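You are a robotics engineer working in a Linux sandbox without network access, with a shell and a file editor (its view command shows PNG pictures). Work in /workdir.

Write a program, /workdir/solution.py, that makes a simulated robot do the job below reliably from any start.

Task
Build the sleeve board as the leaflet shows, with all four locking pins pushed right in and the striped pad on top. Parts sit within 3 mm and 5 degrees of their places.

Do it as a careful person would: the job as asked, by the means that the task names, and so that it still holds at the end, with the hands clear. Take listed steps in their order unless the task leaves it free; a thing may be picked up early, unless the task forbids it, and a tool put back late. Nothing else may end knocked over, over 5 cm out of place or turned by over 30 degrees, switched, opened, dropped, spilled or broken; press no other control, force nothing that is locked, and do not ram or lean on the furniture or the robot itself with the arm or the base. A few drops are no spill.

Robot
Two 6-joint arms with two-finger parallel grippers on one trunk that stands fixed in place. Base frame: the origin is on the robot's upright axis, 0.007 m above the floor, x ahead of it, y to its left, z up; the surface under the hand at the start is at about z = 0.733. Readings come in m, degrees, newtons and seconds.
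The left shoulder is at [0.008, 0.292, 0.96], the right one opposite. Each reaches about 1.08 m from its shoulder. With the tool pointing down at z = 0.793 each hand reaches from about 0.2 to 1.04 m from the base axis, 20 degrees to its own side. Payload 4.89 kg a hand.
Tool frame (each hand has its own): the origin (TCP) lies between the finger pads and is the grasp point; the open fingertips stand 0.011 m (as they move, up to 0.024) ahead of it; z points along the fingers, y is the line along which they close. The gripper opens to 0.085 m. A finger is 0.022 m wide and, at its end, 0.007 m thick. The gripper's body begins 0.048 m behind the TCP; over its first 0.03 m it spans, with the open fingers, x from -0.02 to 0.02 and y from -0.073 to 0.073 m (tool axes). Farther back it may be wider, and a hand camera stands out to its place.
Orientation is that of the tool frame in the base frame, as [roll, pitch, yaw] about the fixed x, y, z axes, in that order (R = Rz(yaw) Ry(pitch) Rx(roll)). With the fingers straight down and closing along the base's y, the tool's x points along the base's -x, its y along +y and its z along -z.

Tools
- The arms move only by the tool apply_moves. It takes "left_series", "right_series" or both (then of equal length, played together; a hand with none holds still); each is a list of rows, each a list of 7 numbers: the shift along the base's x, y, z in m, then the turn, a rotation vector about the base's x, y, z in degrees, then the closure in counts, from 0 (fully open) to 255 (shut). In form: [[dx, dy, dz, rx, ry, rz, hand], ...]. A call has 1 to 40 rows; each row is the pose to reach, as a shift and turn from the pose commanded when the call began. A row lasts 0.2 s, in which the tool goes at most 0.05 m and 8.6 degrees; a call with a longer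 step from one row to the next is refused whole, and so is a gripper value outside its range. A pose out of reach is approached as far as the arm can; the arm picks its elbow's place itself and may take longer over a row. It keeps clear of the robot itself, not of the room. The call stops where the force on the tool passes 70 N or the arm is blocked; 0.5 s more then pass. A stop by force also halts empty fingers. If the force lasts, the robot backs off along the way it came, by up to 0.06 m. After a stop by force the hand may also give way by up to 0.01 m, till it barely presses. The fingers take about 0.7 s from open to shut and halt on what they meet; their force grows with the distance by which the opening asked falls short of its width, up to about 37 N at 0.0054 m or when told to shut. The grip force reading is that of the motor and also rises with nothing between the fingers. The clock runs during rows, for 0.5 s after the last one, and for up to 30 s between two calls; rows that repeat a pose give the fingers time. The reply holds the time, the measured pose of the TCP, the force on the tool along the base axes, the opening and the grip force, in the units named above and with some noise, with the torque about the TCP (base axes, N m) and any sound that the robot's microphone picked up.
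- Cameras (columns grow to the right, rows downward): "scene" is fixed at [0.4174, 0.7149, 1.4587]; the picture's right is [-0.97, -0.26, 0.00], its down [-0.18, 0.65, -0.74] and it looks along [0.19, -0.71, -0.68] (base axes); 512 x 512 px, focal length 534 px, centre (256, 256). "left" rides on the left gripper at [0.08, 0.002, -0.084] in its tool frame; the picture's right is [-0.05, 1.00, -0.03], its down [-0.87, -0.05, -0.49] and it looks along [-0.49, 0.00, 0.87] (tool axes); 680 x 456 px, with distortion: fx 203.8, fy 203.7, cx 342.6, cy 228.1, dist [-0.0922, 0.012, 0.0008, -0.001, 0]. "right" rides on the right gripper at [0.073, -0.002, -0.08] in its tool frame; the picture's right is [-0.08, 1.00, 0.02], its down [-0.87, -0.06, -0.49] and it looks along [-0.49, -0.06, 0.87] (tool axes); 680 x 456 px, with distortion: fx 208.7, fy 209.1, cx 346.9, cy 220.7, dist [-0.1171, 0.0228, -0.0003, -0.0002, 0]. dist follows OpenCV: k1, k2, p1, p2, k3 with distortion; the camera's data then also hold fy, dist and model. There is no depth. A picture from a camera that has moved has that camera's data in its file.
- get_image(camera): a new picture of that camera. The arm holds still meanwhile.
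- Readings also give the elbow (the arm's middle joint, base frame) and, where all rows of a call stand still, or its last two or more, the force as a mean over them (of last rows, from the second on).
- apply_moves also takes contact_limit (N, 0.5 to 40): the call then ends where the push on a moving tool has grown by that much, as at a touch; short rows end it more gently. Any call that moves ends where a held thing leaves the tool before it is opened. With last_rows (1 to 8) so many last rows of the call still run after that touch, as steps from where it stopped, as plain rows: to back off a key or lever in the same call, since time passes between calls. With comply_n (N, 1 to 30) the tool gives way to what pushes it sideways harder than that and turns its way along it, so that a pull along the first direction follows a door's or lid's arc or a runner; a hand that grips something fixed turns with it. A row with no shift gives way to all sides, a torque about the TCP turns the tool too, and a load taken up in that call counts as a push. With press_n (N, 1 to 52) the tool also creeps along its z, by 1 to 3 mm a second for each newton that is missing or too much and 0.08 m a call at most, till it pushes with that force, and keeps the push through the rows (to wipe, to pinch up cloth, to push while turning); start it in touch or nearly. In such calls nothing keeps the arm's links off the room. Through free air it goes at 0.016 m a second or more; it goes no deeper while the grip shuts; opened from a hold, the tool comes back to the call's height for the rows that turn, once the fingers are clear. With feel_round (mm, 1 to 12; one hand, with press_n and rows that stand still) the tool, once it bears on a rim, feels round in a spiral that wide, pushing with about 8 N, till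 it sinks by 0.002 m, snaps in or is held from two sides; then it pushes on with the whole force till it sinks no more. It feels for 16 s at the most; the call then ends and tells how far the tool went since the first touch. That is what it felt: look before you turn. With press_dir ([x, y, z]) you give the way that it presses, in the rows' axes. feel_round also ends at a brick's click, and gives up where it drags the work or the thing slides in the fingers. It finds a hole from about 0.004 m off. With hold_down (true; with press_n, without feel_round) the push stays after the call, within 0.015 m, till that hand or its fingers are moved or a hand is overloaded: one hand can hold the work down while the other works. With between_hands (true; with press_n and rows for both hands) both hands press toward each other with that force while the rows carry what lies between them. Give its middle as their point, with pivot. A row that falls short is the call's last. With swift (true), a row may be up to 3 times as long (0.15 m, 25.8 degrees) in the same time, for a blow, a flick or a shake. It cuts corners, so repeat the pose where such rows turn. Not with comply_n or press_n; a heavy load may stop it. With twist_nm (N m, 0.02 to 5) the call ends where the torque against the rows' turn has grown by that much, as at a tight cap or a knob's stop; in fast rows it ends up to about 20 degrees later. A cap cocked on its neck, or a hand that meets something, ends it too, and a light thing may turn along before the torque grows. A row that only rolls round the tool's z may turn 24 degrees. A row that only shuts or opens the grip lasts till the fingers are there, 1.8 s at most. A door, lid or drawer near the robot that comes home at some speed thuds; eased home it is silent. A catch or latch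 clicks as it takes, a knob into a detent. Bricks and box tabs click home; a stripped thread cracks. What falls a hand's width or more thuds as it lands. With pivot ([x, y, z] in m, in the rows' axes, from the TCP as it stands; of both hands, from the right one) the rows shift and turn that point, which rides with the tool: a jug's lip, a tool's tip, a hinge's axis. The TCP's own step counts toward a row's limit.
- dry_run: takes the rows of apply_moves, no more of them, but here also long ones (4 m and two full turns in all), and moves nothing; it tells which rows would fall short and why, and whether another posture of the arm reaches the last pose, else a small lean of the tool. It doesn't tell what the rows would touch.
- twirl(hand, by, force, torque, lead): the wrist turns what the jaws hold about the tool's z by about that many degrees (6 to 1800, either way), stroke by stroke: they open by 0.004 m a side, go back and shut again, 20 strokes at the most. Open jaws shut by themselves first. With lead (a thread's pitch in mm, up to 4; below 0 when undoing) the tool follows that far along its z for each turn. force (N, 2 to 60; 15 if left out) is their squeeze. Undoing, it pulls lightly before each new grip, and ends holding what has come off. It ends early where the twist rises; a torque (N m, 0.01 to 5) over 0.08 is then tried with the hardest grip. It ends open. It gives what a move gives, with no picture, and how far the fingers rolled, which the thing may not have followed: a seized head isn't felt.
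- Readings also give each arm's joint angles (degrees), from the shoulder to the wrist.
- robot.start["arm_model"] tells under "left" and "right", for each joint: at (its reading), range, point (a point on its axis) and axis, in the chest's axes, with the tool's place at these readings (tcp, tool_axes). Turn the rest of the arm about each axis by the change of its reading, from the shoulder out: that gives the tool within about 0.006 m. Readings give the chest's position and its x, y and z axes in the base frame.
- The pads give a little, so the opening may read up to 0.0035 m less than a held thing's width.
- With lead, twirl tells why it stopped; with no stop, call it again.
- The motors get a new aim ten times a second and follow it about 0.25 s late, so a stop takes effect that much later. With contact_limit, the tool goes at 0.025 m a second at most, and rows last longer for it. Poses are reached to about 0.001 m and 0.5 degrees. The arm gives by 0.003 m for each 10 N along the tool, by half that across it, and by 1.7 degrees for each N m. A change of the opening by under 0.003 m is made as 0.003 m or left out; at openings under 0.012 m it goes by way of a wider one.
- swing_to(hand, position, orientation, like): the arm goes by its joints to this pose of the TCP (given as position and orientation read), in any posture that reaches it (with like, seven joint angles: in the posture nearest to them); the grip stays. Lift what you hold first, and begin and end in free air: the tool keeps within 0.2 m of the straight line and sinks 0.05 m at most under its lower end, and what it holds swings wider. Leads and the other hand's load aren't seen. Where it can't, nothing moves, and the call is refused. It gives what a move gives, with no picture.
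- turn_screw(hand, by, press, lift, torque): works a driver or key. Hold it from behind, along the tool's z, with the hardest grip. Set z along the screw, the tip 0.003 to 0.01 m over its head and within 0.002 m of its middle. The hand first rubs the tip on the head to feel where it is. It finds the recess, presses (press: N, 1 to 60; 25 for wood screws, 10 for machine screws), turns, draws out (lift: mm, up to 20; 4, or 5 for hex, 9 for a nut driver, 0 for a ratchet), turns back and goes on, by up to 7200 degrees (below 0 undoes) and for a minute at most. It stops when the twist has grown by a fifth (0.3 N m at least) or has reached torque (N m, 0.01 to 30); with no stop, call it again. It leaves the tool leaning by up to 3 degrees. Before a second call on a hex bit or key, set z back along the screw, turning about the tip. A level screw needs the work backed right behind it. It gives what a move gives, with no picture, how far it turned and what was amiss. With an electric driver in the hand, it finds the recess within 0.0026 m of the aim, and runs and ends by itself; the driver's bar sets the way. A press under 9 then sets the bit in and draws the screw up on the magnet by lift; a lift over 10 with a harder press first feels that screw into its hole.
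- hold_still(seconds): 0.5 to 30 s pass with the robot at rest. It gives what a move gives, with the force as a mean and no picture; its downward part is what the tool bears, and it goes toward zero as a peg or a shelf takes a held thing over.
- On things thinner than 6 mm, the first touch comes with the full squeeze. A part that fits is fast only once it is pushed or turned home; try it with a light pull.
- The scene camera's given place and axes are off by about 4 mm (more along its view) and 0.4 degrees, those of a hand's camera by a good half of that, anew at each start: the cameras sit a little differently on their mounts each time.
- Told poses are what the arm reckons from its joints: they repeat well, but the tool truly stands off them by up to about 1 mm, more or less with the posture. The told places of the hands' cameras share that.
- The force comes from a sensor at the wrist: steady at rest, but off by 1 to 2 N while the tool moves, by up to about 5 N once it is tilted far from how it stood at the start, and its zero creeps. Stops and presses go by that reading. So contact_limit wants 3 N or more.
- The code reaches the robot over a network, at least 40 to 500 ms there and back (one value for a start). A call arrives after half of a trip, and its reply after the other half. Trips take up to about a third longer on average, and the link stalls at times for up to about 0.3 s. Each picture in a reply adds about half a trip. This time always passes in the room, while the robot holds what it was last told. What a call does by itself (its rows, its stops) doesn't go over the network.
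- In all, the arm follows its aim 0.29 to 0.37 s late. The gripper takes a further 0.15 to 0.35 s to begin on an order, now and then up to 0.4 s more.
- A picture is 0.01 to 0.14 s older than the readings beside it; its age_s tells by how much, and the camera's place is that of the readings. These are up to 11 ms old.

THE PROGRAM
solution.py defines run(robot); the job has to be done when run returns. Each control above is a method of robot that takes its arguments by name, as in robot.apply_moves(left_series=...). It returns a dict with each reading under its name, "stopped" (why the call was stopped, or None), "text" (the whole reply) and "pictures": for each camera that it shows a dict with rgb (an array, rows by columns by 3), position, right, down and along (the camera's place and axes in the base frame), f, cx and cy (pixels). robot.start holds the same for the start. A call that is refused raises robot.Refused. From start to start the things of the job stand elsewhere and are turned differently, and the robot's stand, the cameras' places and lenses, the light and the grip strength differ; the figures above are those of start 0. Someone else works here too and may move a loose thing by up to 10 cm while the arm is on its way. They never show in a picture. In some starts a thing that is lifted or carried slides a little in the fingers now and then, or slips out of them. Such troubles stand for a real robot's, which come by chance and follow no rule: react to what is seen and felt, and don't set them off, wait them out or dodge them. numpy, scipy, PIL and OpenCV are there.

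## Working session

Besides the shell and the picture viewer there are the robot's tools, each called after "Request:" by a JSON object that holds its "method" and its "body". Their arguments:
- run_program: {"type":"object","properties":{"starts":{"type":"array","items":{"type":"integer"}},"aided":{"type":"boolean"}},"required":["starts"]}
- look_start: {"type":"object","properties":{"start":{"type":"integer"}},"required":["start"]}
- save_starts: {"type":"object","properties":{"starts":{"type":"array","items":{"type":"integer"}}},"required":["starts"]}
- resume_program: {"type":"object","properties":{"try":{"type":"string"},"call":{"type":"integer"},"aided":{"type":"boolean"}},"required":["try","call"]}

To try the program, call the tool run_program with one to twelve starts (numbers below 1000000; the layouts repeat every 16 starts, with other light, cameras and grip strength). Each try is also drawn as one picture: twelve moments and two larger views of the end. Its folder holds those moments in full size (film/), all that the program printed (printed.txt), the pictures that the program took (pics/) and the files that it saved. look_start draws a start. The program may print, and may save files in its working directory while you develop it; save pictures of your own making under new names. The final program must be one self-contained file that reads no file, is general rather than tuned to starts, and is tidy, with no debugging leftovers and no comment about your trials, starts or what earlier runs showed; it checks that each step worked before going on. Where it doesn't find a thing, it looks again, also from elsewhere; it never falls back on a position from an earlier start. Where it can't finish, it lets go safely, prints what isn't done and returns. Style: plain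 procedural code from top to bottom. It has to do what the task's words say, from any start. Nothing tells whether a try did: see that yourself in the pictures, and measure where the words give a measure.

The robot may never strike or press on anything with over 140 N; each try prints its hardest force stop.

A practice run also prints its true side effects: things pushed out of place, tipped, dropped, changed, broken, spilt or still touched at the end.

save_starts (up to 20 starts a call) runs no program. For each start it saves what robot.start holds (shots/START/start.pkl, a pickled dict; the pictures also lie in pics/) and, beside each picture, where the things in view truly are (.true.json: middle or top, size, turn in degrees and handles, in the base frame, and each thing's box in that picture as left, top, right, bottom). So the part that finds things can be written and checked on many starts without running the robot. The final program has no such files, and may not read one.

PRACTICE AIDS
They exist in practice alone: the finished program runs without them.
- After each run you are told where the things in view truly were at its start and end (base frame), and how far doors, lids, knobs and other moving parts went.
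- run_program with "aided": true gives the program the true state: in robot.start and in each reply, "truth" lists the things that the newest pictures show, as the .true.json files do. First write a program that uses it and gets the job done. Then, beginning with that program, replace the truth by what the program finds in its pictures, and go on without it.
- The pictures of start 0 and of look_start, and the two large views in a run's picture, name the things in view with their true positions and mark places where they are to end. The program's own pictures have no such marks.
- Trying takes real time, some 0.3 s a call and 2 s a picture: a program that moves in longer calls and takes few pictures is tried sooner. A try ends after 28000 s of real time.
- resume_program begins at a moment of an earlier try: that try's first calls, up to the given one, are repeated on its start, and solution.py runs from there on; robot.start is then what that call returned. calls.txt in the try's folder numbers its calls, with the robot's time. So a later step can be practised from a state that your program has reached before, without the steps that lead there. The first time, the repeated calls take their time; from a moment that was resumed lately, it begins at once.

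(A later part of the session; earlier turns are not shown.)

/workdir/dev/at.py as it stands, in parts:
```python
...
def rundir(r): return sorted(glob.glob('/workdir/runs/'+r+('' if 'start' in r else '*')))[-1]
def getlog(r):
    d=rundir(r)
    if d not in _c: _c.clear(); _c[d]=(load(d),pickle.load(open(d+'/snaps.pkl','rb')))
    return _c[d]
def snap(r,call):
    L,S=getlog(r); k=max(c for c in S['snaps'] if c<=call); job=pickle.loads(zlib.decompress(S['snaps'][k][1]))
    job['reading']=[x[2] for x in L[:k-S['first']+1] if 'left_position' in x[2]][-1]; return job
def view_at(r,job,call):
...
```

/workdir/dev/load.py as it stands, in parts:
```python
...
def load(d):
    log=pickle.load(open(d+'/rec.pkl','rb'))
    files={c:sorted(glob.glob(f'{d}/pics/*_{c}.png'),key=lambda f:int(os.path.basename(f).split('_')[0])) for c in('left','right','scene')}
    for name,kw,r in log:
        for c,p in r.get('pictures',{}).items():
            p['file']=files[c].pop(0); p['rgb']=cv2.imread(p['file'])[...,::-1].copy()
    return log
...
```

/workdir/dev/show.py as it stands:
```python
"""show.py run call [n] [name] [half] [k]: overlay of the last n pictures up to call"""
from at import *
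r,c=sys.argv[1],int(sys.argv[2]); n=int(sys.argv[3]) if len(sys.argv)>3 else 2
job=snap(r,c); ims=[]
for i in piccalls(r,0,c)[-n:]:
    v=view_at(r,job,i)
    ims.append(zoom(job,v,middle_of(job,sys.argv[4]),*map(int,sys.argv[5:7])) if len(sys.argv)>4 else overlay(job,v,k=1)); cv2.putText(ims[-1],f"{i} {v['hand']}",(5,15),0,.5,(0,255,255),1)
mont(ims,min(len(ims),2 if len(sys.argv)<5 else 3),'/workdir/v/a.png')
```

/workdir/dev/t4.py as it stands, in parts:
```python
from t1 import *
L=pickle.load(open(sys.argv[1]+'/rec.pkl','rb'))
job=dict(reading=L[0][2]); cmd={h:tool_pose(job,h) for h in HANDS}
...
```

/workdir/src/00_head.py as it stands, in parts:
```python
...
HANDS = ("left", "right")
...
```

Request:
{"method": "run_program", "body": {"starts": [0,2,5,8], "aided": true}}

```text
start 0: the program ran to its end; ended at 676 s after 284 calls; force stops 0; side effects: none; picture: runs/018_start0/film.png
truly, at the start (base frame, m): base board middle [0.633, -0.068, 0.745], turned -87.0 degrees; straight post middle [0.519, 0.053, 0.799], turned 129.0 degrees; knee post middle [0.563, 0.299, 0.793], turned -90.0 degrees; arm board middle [0.751, -0.066, 0.743], turned -93.0 degrees; locking pin middle [0.745, -0.351, 0.751], turned -99.0 degrees; locking pin middle [0.736, -0.403, 0.751], turned -99.0 degrees; locking pin middle [0.728, -0.456, 0.751], turned -99.0 degrees; locking pin middle [0.72, -0.509, 0.751], turned -99.0 degrees; dowel middle [0.54, -0.095, 0.747], turned 176.0 degrees; dowel middle [0.497, -0.272, 0.747], turned 139.0 degrees; striped pad middle [0.863, -0.101, 0.743], turned -87.0 degrees; pin rest middle [0.733, -0.43, 0.743], turned -99.0 degrees; post holder middle [0.764, 0.281, 0.746], turned -97.0 degrees
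truly, at the end (base frame, m): base board middle [0.633, -0.067, 0.745], turned -87.0 degrees; straight post middle [0.624, 0.087, 0.803], turned 93.0 degrees; knee post middle [0.631, -0.042, 0.803], turned -87.0 degrees; arm board middle [0.633, -0.068, 0.859], turned -87.0 degrees; locking pin middle [0.603, -0.005, 0.747], turned -87.0 degrees; locking pin middle [0.621, -0.004, 0.858], turned -86.0 degrees; locking pin middle [0.615, 0.086, 0.858], turned -87.0 degrees; locking pin middle [0.597, 0.085, 0.747], turned -87.0 degrees; striped pad middle [0.632, -0.067, 0.88], turned -87.0 degrees
real 758 s, cpu 86 s

start 2: the program ran to its end; ended at 481 s after 174 calls; force stops 0; side effects: none; picture: runs/018_start2/film.png
truly, at the start (base frame, m): base board middle [0.74, -0.002, 0.753], turned -80.0 degrees; straight post middle [0.652, 0.239, 0.805], turned 179.0 degrees; knee post middle [0.74, 0.569, 0.758], turned -112.0 degrees; arm board middle [0.872, -0.018, 0.752], turned -88.0 degrees; locking pin middle [0.709, -0.278, 0.759], turned -87.0 degrees; locking pin middle [0.713, -0.329, 0.759], turned -87.0 degrees; locking pin middle [0.716, -0.38, 0.759], turned -87.0 degrees; locking pin middle [0.719, -0.432, 0.759], turned -87.0 degrees; dowel middle [0.856, -0.398, 0.755], turned -102.0 degrees; dowel middle [0.83, -0.362, 0.755], turned 48.0 degrees; striped pad middle [0.952, 0.041, 0.752], turned -90.0 degrees; pin rest middle [0.715, -0.355, 0.752], turned -87.0 degrees; post holder middle [0.746, 0.374, 0.754], turned -93.0 degrees
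truly, at the end (base frame, m): base board middle [0.607, -0.014, 0.753], turned -93.0 degrees; straight post middle [0.615, 0.134, 0.809], turned 87.0 degrees; knee post middle [0.608, 0.011, 0.809], turned -93.0 degrees; arm board middle [0.886, -0.015, 0.752], turned -81.0 degrees; locking pin middle [0.539, 0.051, 0.754], turned -93.0 degrees; locking pin middle [0.713, -0.329, 0.759], turned -87.0 degrees; locking pin middle [0.716, -0.381, 0.759], turned -87.0 degrees; locking pin middle [0.59, 0.136, 0.755], turned -93.0 degrees; dowel middle [0.856, -0.398, 0.755], turned -102.0 degrees; dowel middle [0.83, -0.362, 0.755], turned 48.0 degrees; striped pad middle [0.952, 0.041, 0.752], turned -90.0 degrees
the left hand couldn't bear on the work
no hand can take pin 2
no hand can take pin 2
no hand can take pin 2
no hand can take pin 2
no hand can take pin 2
real 543 s, cpu 107 s

start 5: the program ran to its end; ended at 120 s after 50 calls; force stops 0; side effects: none; picture: runs/018_start5/film.png
truly, at the start (base frame, m): base board middle [0.407, 0.06, 0.749], turned -92.0 degrees; straight post middle [0.335, 0.337, 0.797], turned 104.0 degrees; knee post middle [0.584, 0.325, 0.753], turned 58.0 degrees; arm board middle [0.528, 0.076, 0.748], turned -89.0 degrees; locking pin middle [0.49, -0.24, 0.754], turned -43.0 degrees; locking pin middle [0.525, -0.272, 0.754], turned -43.0 degrees; locking pin middle [0.56, -0.304, 0.754], turned -43.0 degrees; locking pin middle [0.596, -0.337, 0.754], turned -43.0 degrees; dowel middle [0.326, -0.224, 0.75], turned -9.0 degrees; dowel middle [0.297, 0.027, 0.75], turned 27.0 degrees; striped pad middle [0.616, 0.045, 0.748], turned -84.0 degrees; pin rest middle [0.543, -0.287, 0.748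], turned -43.0 degrees; sleeve board leaflet middle [0.805, 0.114, 0.874], turned -88.0 degrees; post holder middle [0.48, 0.444, 0.75], turned -106.0 degrees; tape measure middle [0.905, -0.414, 0.774], turned -72.0 degrees
truly, at the end (base frame, m): base board middle [0.407, 0.06, 0.749], turned -92.0 degrees; straight post middle [0.335, 0.337, 0.797], turned 104.0 degrees; knee post middle [0.584, 0.325, 0.753], turned 58.0 degrees; arm board middle [0.528, 0.076, 0.748], turned -89.0 degrees; locking pin middle [0.49, -0.24, 0.754], turned -43.0 degrees; locking pin middle [0.525, -0.272, 0.754], turned -43.0 degrees; locking pin middle [0.56, -0.304, 0.754], turned -43.0 degrees; locking pin middle [0.596, -0.337, 0.754], turned -43.0 degrees; dowel middle [0.326, -0.224, 0.75], turned -9.0 degrees; dowel middle [0.297, 0.027, 0.75], turned 27.0 degrees; striped pad middle [0.616, 0.045, 0.748], turned -84.0 degrees; post holder middle [0.48, 0.444, 0.75], turned -106.0 degrees; pin rest middle [0.543, -0.287, 0.748], turned -43.0 degrees
the right hand found no way
the right hand found no way
the right hand found no way
the right hand found no way
the right hand found no way
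the right hand found no way
real 136 s, cpu 43 s

start 8: the program ran to its end; ended at 716 s after 300 calls; force stops 0; side effects: none; picture: runs/018_start8/film.png
truly, at the start (base frame, m): base board middle [0.558, 0.073, 0.752], turned 83.0 degrees; straight post middle [0.895, 0.312, 0.803], turned -12.0 degrees; knee post middle [0.456, 0.332, 0.797], turned -122.0 degrees; arm board middle [0.71, 0.066, 0.75], turned -80.0 degrees; locking pin middle [0.638, -0.266, 0.757], turned -74.0 degrees; locking pin middle [0.652, -0.314, 0.757], turned -74.0 degrees; locking pin middle [0.666, -0.363, 0.757], turned -74.0 degrees; locking pin middle [0.68, -0.412, 0.757], turned -74.0 degrees; dowel middle [0.878, -0.274, 0.753], turned 170.0 degrees; dowel middle [0.558, -0.207, 0.753], turned 121.0 degrees; striped pad middle [0.804, 0.056, 0.75], turned -87.0 degrees; pin rest middle [0.66, -0.339, 0.75], turned -74.0 degrees; post holder middle [0.647, 0.405, 0.753], turned 138.0 degrees
truly, at the end (base frame, m): base board middle [0.556, 0.07, 0.752], turned 83.0 degrees; straight post middle [0.539, -0.077, 0.806], turned -97.0 degrees; knee post middle [0.553, 0.046, 0.806], turned 83.0 degrees; arm board middle [0.556, 0.069, 0.86], turned 83.0 degrees; locking pin middle [0.556, 0.008, 0.86], turned 84.0 degrees; locking pin middle [0.548, -0.078, 0.86], turned 83.0 degrees; locking pin middle [0.564, -0.079, 0.754], turned 83.0 degrees; striped pad middle [0.555, 0.07, 0.88], turned 83.0 degrees; post holder middle [0.647, 0.405, 0.753], turned 138.0 degrees; pin rest middle [0.66, -0.339, 0.75], turned -74.0 degrees
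real 845 s, cpu 90 s
```

```bash
cd /workdir; dev/tr 018_start0 | grep -v "refit\|width" | sed -n 1,200p | cut -c1-130
```

```text
35 0.7325 1.066 {'left': ([ 2.4, -2.3, -5. , -0.8, -5.4, -0.5]), 'right': ([-2.2, 1.4, -1. , -0.4, -5.4, 0.5])} missing set()
35 >> mount post
35 plan left [ 0. -0. -1.] False
46 at [ 0. 0.2 25.4] F [ 0.3 -0.5 -2.2] ['contact_limit'] 
47 at [0.2 0. 0.9] F [-0.4 -0.9 0.4] ['contact_limit'] CONTACT
51 out post [[73.9 0.1]
 [63.7 0.1]]
51 mount post -> True
51 >> mount knee
51 plan right [-0. -0. -1.] False
51 ERR knee [ 0.1 2.4 -0.7] -90 13
63 at [-0.4 -0.3 25.3] F [ 0.6 -0.3 -2.6] ['contact_limit'] 
64 at [-0.1 0.2 0.6] F [-0.2 -0.8 -1.6] ['contact_limit'] CONTACT
68 out knee [[82.8 0.6]
 [73. 0.6]]
68 mount knee -> True
68 >> mount pin 1
68 plan right [ 1. -0. 0.3] False
83 bear [-5.2 0.7 45.4] [-0.1 -0.5 -1.1] [-0.5 -0.3 0.2]
83 at [ -0.1 -68.4 0.5] F [ 0.4 -0.9 -1.1] ['press_n', 'press_dir', 'hold_down'] 
84 at [ 0.4 -0.1 0. ] F [ 0.3 -2.6 -2.3] ['contact_limit'] CONTACT
91 out pin 1 [[94.7 -0.7]
 [84.7 -0.7]]
91 mount pin 1 -> True
91 >> mount pin 2
91 plan right [ 1. -0. 0.3] False
105 bear [-3.4 0. 45.2] [ 0.3 -0.1 -1. ] [-0.5 -0.5 -0.2]
105 at [ 0.1 -68.7 0.7] F [-0.1 -0.7 -1.3] ['press_n', 'press_dir', 'hold_down'] 
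106 at [ 0.3 -0.7 0.8] F [ 0.6 -3.9 -1.1] ['contact_limit'] CONTACT
113 out pin 2 [[100. -1.]
 [ 90. -1.]]
113 mount pin 2 -> True
113 >> mount arm
113 plan left [ 0. 0. -1.] False
125 at [-0. -0.3 25. ] F [-0.3 -0.2 -3.4] ['contact_limit'] 
126 at [ 0.3 -0.1 1.4] F [-0.2 -0.6 -1.8] ['contact_limit'] CONTACT
130 out arm [[99.1 1. ]
 [89.1 1. ]]
130 ERR arm [ 0.1 0.9 -2. ] -86 0
130 mount arm -> True
130 >> mount pin 3
130 plan right [1. 0. 0.3] False
130 ERR pin 3 [-0.2 -3.1 -0.5] -99 90
145 bear [-3. -2. 44.5] [ 0.5 -0.4 -1.1] [-0.3 -1. 0.4]
145 at [ 0.3 -68.8 0.2] F [ 0.6 -0.5 -0.7] ['press_n', 'press_dir', 'hold_down'] 
146 at [ 0.6 -0.2 0.5] F [ 1.1 -2.9 -0.1] ['contact_limit'] CONTACT
152 out pin 3 [[76. 1.6]
 [57.5 2.2]]
152 mount pin 3 -> True
152 >> mount pin 4
152 plan right [1. 0. 0.3] False
152 ERR pin 4 [-1.3 -2.8 -0.5] -99 90
162 ERR pin 4 [-2.2 0.1 0.4] -87 90
166 bear [-6.2 -3.7 46. ] [ 0. -0.1 -0.6] [-0.6 -1.2 0.4]
166 at [ -0.6 -68.3 0.6] F [-0. -0.2 -0.4] ['press_n', 'press_dir', 'hold_down'] 
167 at [ 0.2 -1.7 2. ] F [ 0.8 -1.4 -0.1] ['contact_limit'] CONTACT
173 out pin 4 [[71. 1.5]
 [59.3 2.5]]
173 mount pin 4 -> True
173 >> mount dowel 1
173 plan left [-0. -0. -1.] False
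185 at [-0.2 0.2 17.6] F [-0.1 0. -0.4] ['contact_limit'] 
188 at [-0.1 -0.8 7.4] F [2. 1.8 5.3] [] 
194 bear [ 0.3 -0.7 49.4] [-0.4 -0.5 -0.9] [-0.5 -1.4 0.2]
199 out dowel 1 [[71.4 -1.8]
 [40. 10.3]]
199 mount dowel 1 -> True
199 >> mount dowel 2
199 plan left [ 0. -0. -1.] False
210 at [ 0.5 -0.5 17.9] F [-0. -0.7 0.2] ['contact_limit'] 
214 at [-0.4 -0.8 5.4] F [1.4 0.2 4.2] [] 
220 bear [-0.5 -2. 50.2] [-0.2 0.3 0.9] [ 0.4 -1.5 -0.1]
226 out dowel 2 [[75. -1.7]
 [35.5 10.9]]
226 mount dowel 2 -> True
226 >> mount pad
226 plan right [ 0. 0. -1.] False
238 at [ 0. -0.6 17.5] F [ 0.9 -1. -1.6] ['contact_limit'] 
242 at [ 0.6 -1.6 0.1] F [0.4 0.4 0.2] [] 
248 bear [-2.8 -2.8 51.4] [-0.3 -0.5 -2. ] [-1.1 0.3 0. ]
254 bear [-3.5 -5.8 50.6] [-1.2 0.6 -0.2] [-1. 0.7 -0.3]
260 bear [-5.1 -3.1 52.5] [-0.8 -0.5 -2. ] [-0.6 0.2 0. ]
266 bear [-2.1 -4.4 50.1] [-1.5 0.3 0.1] [-1.2 0.8 -0.2]
272 bear [-4. -2.6 50.6] [-0.4 -0.5 -1.9] [-0.5 0.1 0. ]
278 bear [-2.3 -5. 52. ] [-1. 0.7 0. ] [-1.1 0.7 -0.3]
283 out pad [[78.3 0.1]
 [70.6 0.9]]
283 ERR pad [ 1.1 -0.2 -1.7] -87 0
283 mount pad -> True
```

```bash
cd /workdir && dev/tr 018_start2 | sed -n 1,90p | cut -c1-130; dev/tr 018_start5 | head -8
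```

```text
35 0.7416 1.026 {'left': ([-0.5, -1.5, 0.5, 1.1, 1.5, -0.6]), 'right': ([ 0.2, -0.4, -3.5, -1.6, 0.2, 0.5])} missing set()
35 >> mount post
35 plan left [ 0. 0. -1.] False
37 refit post 1 [(0.72), (0.7)] [ 0.2 0.3 -0. ] [ 0. 0. -0.1]
40 width 0.03282 0.0328 [0.3 0.1 0.5]
45 refit post 2 [(0.8), (0.76)] [ 0.6 -0.1 0.2] [-0.1 -0.3 -0.5]
45 refit base 2 [(0.98)] [-0.2 0.1 0. ] [ 0. -0. 0.]
46 at [-0.2 -0.5 24.3] F [ 0. 0.2 -1.4] ['contact_limit'] 
47 at [0.1 0.5 0.6] F [0.1 0.1 0.8] ['contact_limit'] CONTACT
51 refit base 2 [(0.92)] [-0.1 -0.2 0. ] [-0. 0. -0.]
51 out post [[81.9 0.7]
 [71.4 0.7]]
51 mount post -> True
51 >> mount knee
51 plan left [ 0. -0.9 0.5] [769.3 594.7 807.9]
53 refit knee 1 [(0.84), (0.78)] [ 0.1 -0. -0.2] [ 0. 0. -0.]
56 width 0.04103 0.0412 [ 1.4 -0.6 0.3]
61 refit knee 2 [(0.89)] [-0.4 -0.9 -1.1] [ 0.2 -0.4 -0.3]
65 mount knee -> False
65 >> mount knee
65 plan left [0. 0. 1.] False
67 refit knee 1 [(0.8), (0.75)] [-0.2 -0.6 0. ] [ 0.1 -0. 0.3]
70 width 0.03282 0.0328 [-0.3 -0.2 -0.6]
76 refit knee 2 [(0.87)] [ 0.9 -0.2 0.6] [-0. -0.1 -0.1]
76 refit base 2 [(0.96)] [-0.7 -0.1 0. ] [-0. 0. -0.]
77 at [-0.3 0. 24.8] F [ 0. -0.3 -2.3] ['contact_limit'] 
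78 at [-0. 0.4 0.5] F [-0.1 -0.2 -1.6] ['contact_limit'] CONTACT
82 refit base 2 [(0.92)] [0.2 0.2 0. ] [ 0. -0. 0.1]
82 out knee [[85.2 0.2]
 [75.4 0.2]]
82 mount knee -> True
82 >> mount pin 1
82 plan right [1. 0. 0.3] False
84 refit pin 1 1 [(0.95)] [-0. 0.3 -1.5] [ 0.5 0. -0. ]
87 width 0.01641 0.0164 [-0.4 -0.3 0.1]
92 refit pin 1 2 [(0.71), (0.62)] [-0.5 -0.1 -1.1] [-0.3 1. 0. ]
92 refit base 2 [(0.88)] [ 1. 0.9 -0. ] [ 0. -0. 0.2]
96 bear [-4.7 -0.7 45.5] [ 0. -0.9 -0.6] [-0.7 -0.3 -0.1]
96 at [ 0. -66.4 0.6] F [-0.1 -0.3 -0.2] ['press_n', 'press_dir', 'hold_down'] 
97 at [-0.5 1.1 0.3] F [-3.2 0.8 0.7] ['contact_limit'] CONTACT
104 refit base 2 [(0.87)] [-1.7 -0.8 0. ] [-0. 0. -0.3]
104 out pin 1 [[72.2 0. ]
 [62.2 0.1]]
104 mount pin 1 -> True
104 >> mount pin 2
104 plan right [ 1. -0. 0.3] False
106 refit pin 2 1 [(0.94)] [-0. 0. -1.7] [ 1.3 0. -0. ]
109 width 0.01641 0.0164 [-0.9 -0.2 0.8]
114 refit pin 2 2 [(0.97)] [-0.2 0.1 1.1] [0.2 0.5 0. ]
114 refit base 2 [(0.85)] [ 0.9 -0.2 -0. ] [ 0. -0. 0.]
114 ERR pin 2 [-2.3 -0.5 -0.3] -80 90
118 bear [-6.3 1.1 45. ] [ 0.5 -0.3 -0.8] [-0.5 -0.2 0.1]
118 at [ -0.2 -66.3 0.5] F [-0.1 -1.2 -0.1] ['press_n', 'press_dir', 'hold_down'] 
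119 at [ 0.3 -48.1 -0. ] F [ 0.5 2.3 -0.6] ['contact_limit'] CONTACT
120 at [ 1.1 -39.6 -0.2] F [ 2.5 0.6 -0.2] ['contact_limit'] CONTACT
121 at [ 1.2 -24.7 -0.1] F [ 3. -1.6 1.3] ['contact_limit'] CONTACT
122 at [ 2.4 -18.3 -0.3] F [ 6.5 -4.2 -1.1] ['contact_limit'] CONTACT
130 refit pin 2 2 [(0.83), (0.8)] [-1.1 0. 0.3] [ 0. 2.2 -0. ]
130 refit base 2 [(0.33), (0.23)] [ 1.8 -0.6 -0. ] [-0. 0. -0.3]
136 refit base 3 [(0.9)] [-0.6 -0.2 0. ] [ 0. -0. 0.1]
136 ERR pin 2 [-1.8 -1.4 -0. ] -81 90
140 refit pin 2 2 [(0.82), (0.79)] [-1.2 -0. 0.5] [ 0.1 2.6 -0. ]
140 refit base 2 [(0.35), (0.31)] [0.4 0.9 0. ] [-0. 0. -0.1]
146 refit base 3 [(0.9)] [-0.6 0. -0. ] [-0. -0. 0.1]
150 refit pin 2 2 [(0.84), (0.78)] [-0.4 -0.1 1.2] [-0.1 1. -0. ]
150 refit base 2 [(0.37), (0.3)] [0. 0.9 0. ] [-0. -0. 0.1]
156 refit base 3 [(0.91)] [-0.5 0. 0. ] [ 0. -0. 0.]
160 bear [ 5.2 -0.1 14.9] [11.1 -0.2 22.5] [ 0.4 0.2 -0.2]
160 SETBACK the left hand couldn't bear on the work
160 >> mount pin 2
173 ERR pin 2 [-28.2 -31.2 -7.3] -93 90
173 SETBACK no hand can take pin 2
173 >> mount pin 2
173 SETBACK no hand can take pin 2
173 >> mount pin 2
173 SETBACK no hand can take pin 2
173 >> mount pin 2
173 SETBACK no hand can take pin 2
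173 >> mount pin 2
173 SETBACK no hand can take pin 2
37 0.7378 0.9557 {'left': ([-0.9, -1. , -0.3, 0.8, 1.1, 3.1]), 'right': ([-0.2, 1.9, -5.6, -1.2, 0.7, -2.2])} missing set()
37 >> mount post
37 plan right [-0. 0. -1.] False
39 SETBACK the right hand found no way
39 >> mount post
39 plan right [-0. 0. -1.] False
41 SETBACK the right hand found no way
41 >> mount post
```

```bash
cd /workdir && export OPENBLAS_NUM_THREADS=1 && cat > dev/calls.py <<'E'
"""calls.py run a b [names]: short log of calls"""
from at import *
r,a,b=sys.argv[1],int(sys.argv[2]),int(sys.argv[3]); d=rundir(r); L=pickle.load(open(d+'/rec.pkl','rb')); f=pickle.load(open(d+'/snaps.pkl','rb'))['first']
np.set_printoptions(precision=1); last={}
for i in range(a,min(b+1,f+len(L))):
    n,k,x=L[i-f]; h=next((h for h in HANDS if h+'_series' in k),None)
    o=[i,x.get('clock')]
    if 'refused' in x: print(i,x); continue
    if h: o+=[h[0],len(k[h+'_series']),{a:b for a,b in k.items() if 'series' not in a and a!='press_dir'} or '',np.array(x[h+'_position'])*1000,'w%.1f'%(x[h+'_width']*1000),'F',x['left_force'],x['right_force'],(x['stopped'] or '')[:int(os.environ.get('W',22))]]
    else: o+=[n,*k.values()]
    if 'heard' in x.get('text',''): o+=[l for l in x['text'].split('\n') if 'heard' in l]
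    for w in sys.argv[4:]:
        t=[(t['centre'],t['yaw'],t['tilt']) for t in x.get('truth',[]) if t['name'].startswith(w)]
        new=[q for q in t if q not in last.get(w,[])]
        if new: o+=[w,*new]
        last[w]=last.get(w,[])+new
    print(' '.join(map(str,o)).replace("'",'').replace(', ',','))
E
W=200 python3 dev/calls.py 018_start2 119 119;  python3 dev/calls.py 018_start2 112 166 base
```

```text
119 309.9 r 38 {contact_limit: 9} [617.8  39.6 772.1] w16.4 F [1.3,1.9,45.2] [2.4,-0.1,-0.6] stopped in row 12 (right hand): the force on the tool changed by as much as was asked; the commanded pose now lies on the rows line,as far along as the tool got
112 296.8 l 8  [609.  227.7 907.1] w85.3 F [0.2,1.3,-0.8] [-0.4,-0.5,0.3]  base ([0.74,-0.001,0.753],-80.0,0)
113 None get_image left
114 None get_image right
115 299.7 r 3 {contact_limit: 8} [600.7  36.9 772. ] w16.4 F [-0.1,1.5,-0.9] [-1.0,0.2,0.1] 
116 302.5 l 9  [712.9 145.6 924.5] w0.0 F [0.2,0.3,-0.4] [-0.9,-0.1,-0.2] 
117 304.7 l 4 {contact_limit: 5} [713.8 146.  898.1] w0.0 F [-0.1,0.5,-0.1] [-1.0,-0.2,-0.1] 
118 306.7 l 6 {press_n: 45,hold_down: True} [713.1 146.  896.3] w0.0 F [-6.3,1.1,45.0] [-1.2,-0.1,-0.1] 
119 309.9 r 38 {contact_limit: 9} [617.8  39.6 772.1] w16.4 F [1.3,1.9,45.2] [2.4,-0.1,-0.6] stopped in row 12 (rig base ([0.75,0.002,0.753],-77.0,0)
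120 312.3 r 31 {contact_limit: 11} [626.3  40.4 771.9] w16.4 F [4.0,4.0,44.7] [1.0,-2.4,-0.2] stopped in row 8 (righ base ([0.76,0.006,0.753],-74.0,0)
121 315.4 r 26 {contact_limit: 15} [640.9  42.9 772. ] w16.4 F [4.8,6.2,45.9] [-1.1,-3.2,1.3] stopped in row 12 (rig base ([0.768,0.009,0.753],-73.0,0)
122 318.1 r 19 {contact_limit: 22} [647.5  42.8 771.8] w16.4 F [7.8,9.9,44.5] [-3.0,-7.1,-1.1] stopped in row 9 (righ base ([0.775,0.013,0.753],-71.0,0)
123 324.9 r 30 {contact_limit: 35} [596.2  39.5 772.7] w16.4 F [-12.4,-10.5,46.9] [17.3,14.3,-4.4]  base ([0.71,-0.008,0.753],-88.0,0)
124 326.4 l 3  [709.4 144.9 896.5] w0.0 F [-1.7,-2.0,9.5] [2.5,3.3,0.7]  base ([0.706,-0.011,0.753],-88.0,0)
125 327.9 l 3  [709.1 144.6 896.6] w0.0 F [-0.8,-0.8,2.7] [0.9,2.2,1.3] 
126 329.6 l 4  [708.8 145.3 926.1] w0.0 F [-0.3,0.6,-0.6] [0.1,1.5,3.0]  base ([0.706,-0.012,0.753],-88.0,0)
127 331.1 r 3  [586.   36.  772.1] w16.4 F [-0.2,0.6,-0.6] [0.0,0.4,-0.2]  base ([0.701,-0.012,0.753],-87.0,0)
128 333.8 l 9  [611.6 227.9 908.2] w85.3 F [-0.3,1.5,-0.1] [-0.7,-0.4,-0.3] 
129 None get_image left
130 None get_image right
131 337.9 l 8  [744.9  32.7 932.4] w85.3 F [-0.2,1.3,0.3] [-0.2,-0.3,0.6]  base ([0.701,-0.011,0.753],-87.0,0)
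132 None get_image left
133 341.4 l 10  [714.4  21.  932.6] w85.3 F [-0.1,0.7,-0.4] [0.0,0.2,0.5] 
134 None get_image left
135 346.9 l 20  [745.7 -33.5 932.8] w85.3 F [-1.0,0.2,-0.7] [-0.1,0.1,0.3] 
136 None get_image left
137 350.6 r 4  [551.4  43.5 771.7] w16.4 F [-0.7,0.3,-0.5] [0.9,0.0,-1.5]  base ([0.664,-0.015,0.753],-91.0,0)
138 359.4 l 37  [590.9 159.5 871.1] w85.3 F [-0.4,1.5,-0.5] [-0.5,0.2,-1.5]  base ([0.664,-0.015,0.753],-90.0,0)
139 None get_image left
140 None get_image right
141 364.0 l 11  [706.1  22.1 933.1] w85.3 F [-0.3,1.0,-0.1] [-0.2,0.2,-1.2] 
142 None get_image left
143 367.1 l 8  [684.7  17.9 932.9] w85.3 F [-0.3,0.6,-0.5] [0.3,0.0,-1.4] 
144 None get_image left
145 373.1 l 23  [705.7 -43.5 933.1] w85.3 F [-0.6,0.3,-0.7] [-0.3,0.1,-1.3] 
146 None get_image left
147 377.1 r 4  [515.9  48.8 770.8] w16.4 F [-0.4,0.5,-0.4] [-1.5,-0.2,-2.4]  base ([0.627,-0.015,0.753],-92.0,0)
148 385.8 l 37  [555.7 163.8 870.9] w85.3 F [-0.4,1.5,-0.3] [-0.6,0.5,-2.5] 
149 None get_image left
150 None get_image right
151 390.4 l 11  [670.2  18.3 932.8] w85.3 F [-0.3,0.8,-0.3] [-0.7,0.7,-2.3] 
152 None get_image left
153 393.4 l 8  [646.7  14.4 933. ] w85.3 F [-0.1,0.5,-0.6] [-0.2,-0.2,-2.6] 
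154 None get_image left
155 399.5 l 23  [669.5 -47.1 933. ] w85.3 F [-0.4,0.2,-0.8] [-1.3,0.0,-1.6] 
156 None get_image left
157 404.3 r 3 {contact_limit: 8} [497.   52.3 770.5] w16.4 F [-0.6,0.3,-0.6] [-0.9,0.2,-2.4]  base ([0.606,-0.015,0.753],-94.0,0)
158 407.0 l 5  [629.7  44.6 928.2] w0.0 F [-0.5,-1.0,-1.4] [-0.2,0.2,-2.6]  base ([0.607,-0.015,0.753],-94.0,0)
159 409.1 l 4 {contact_limit: 5} [629.7  44.6 900.5] w0.0 F [-0.6,-1.0,-0.9] [-0.6,0.0,-2.7] 
160 411.2 l 6 {press_n: 45,hold_down: True} [629.6  46.1 872.9] w0.0 F [5.2,-0.1,14.9] [-3.9,-0.1,-2.8]  base ([0.606,-0.015,0.754],-94.0,1)
161 412.7 l 3  [629.9  46.1 872.7] w0.0 F [5.4,-1.9,13.8] [-4.8,-0.3,-2.4]  base ([0.605,-0.015,0.753],-94.0,1)
162 414.1 l 3  [629.1  46.5 873.1] w0.0 F [2.7,-1.8,1.7] [-4.5,0.4,-2.7]  base ([0.605,-0.015,0.754],-94.0,1)
163 415.9 l 4  [627.6  47.2 901.5] w0.0 F [-0.6,-0.9,-1.4] [-0.6,0.6,-2.3]  base ([0.607,-0.015,0.753],-93.0,0)
164 423.2 r 40 {contact_limit: 4} [497.3  52.6 769.1] w16.4 F [-0.4,-0.6,-1.6] [-1.0,0.2,-1.2] stopped in row 4 (righ base ([0.607,-0.014,0.753],-93.0,0)
165 424.6 r 1  [497.4  52.6 769.1] w30.4 F [-0.1,-0.6,-1.6] [-0.2,0.5,0.3] 
166 426.3 r 4  [482.6  52.9 812. ] w45.6 F [-0.3,-0.7,-1.8] [-0.7,0.0,-0.4] 
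```

```bash
cd /workdir && export OPENBLAS_NUM_THREADS=1 && python3 dev/show.py 018_start2 130 4
```

```text
(no output)
```

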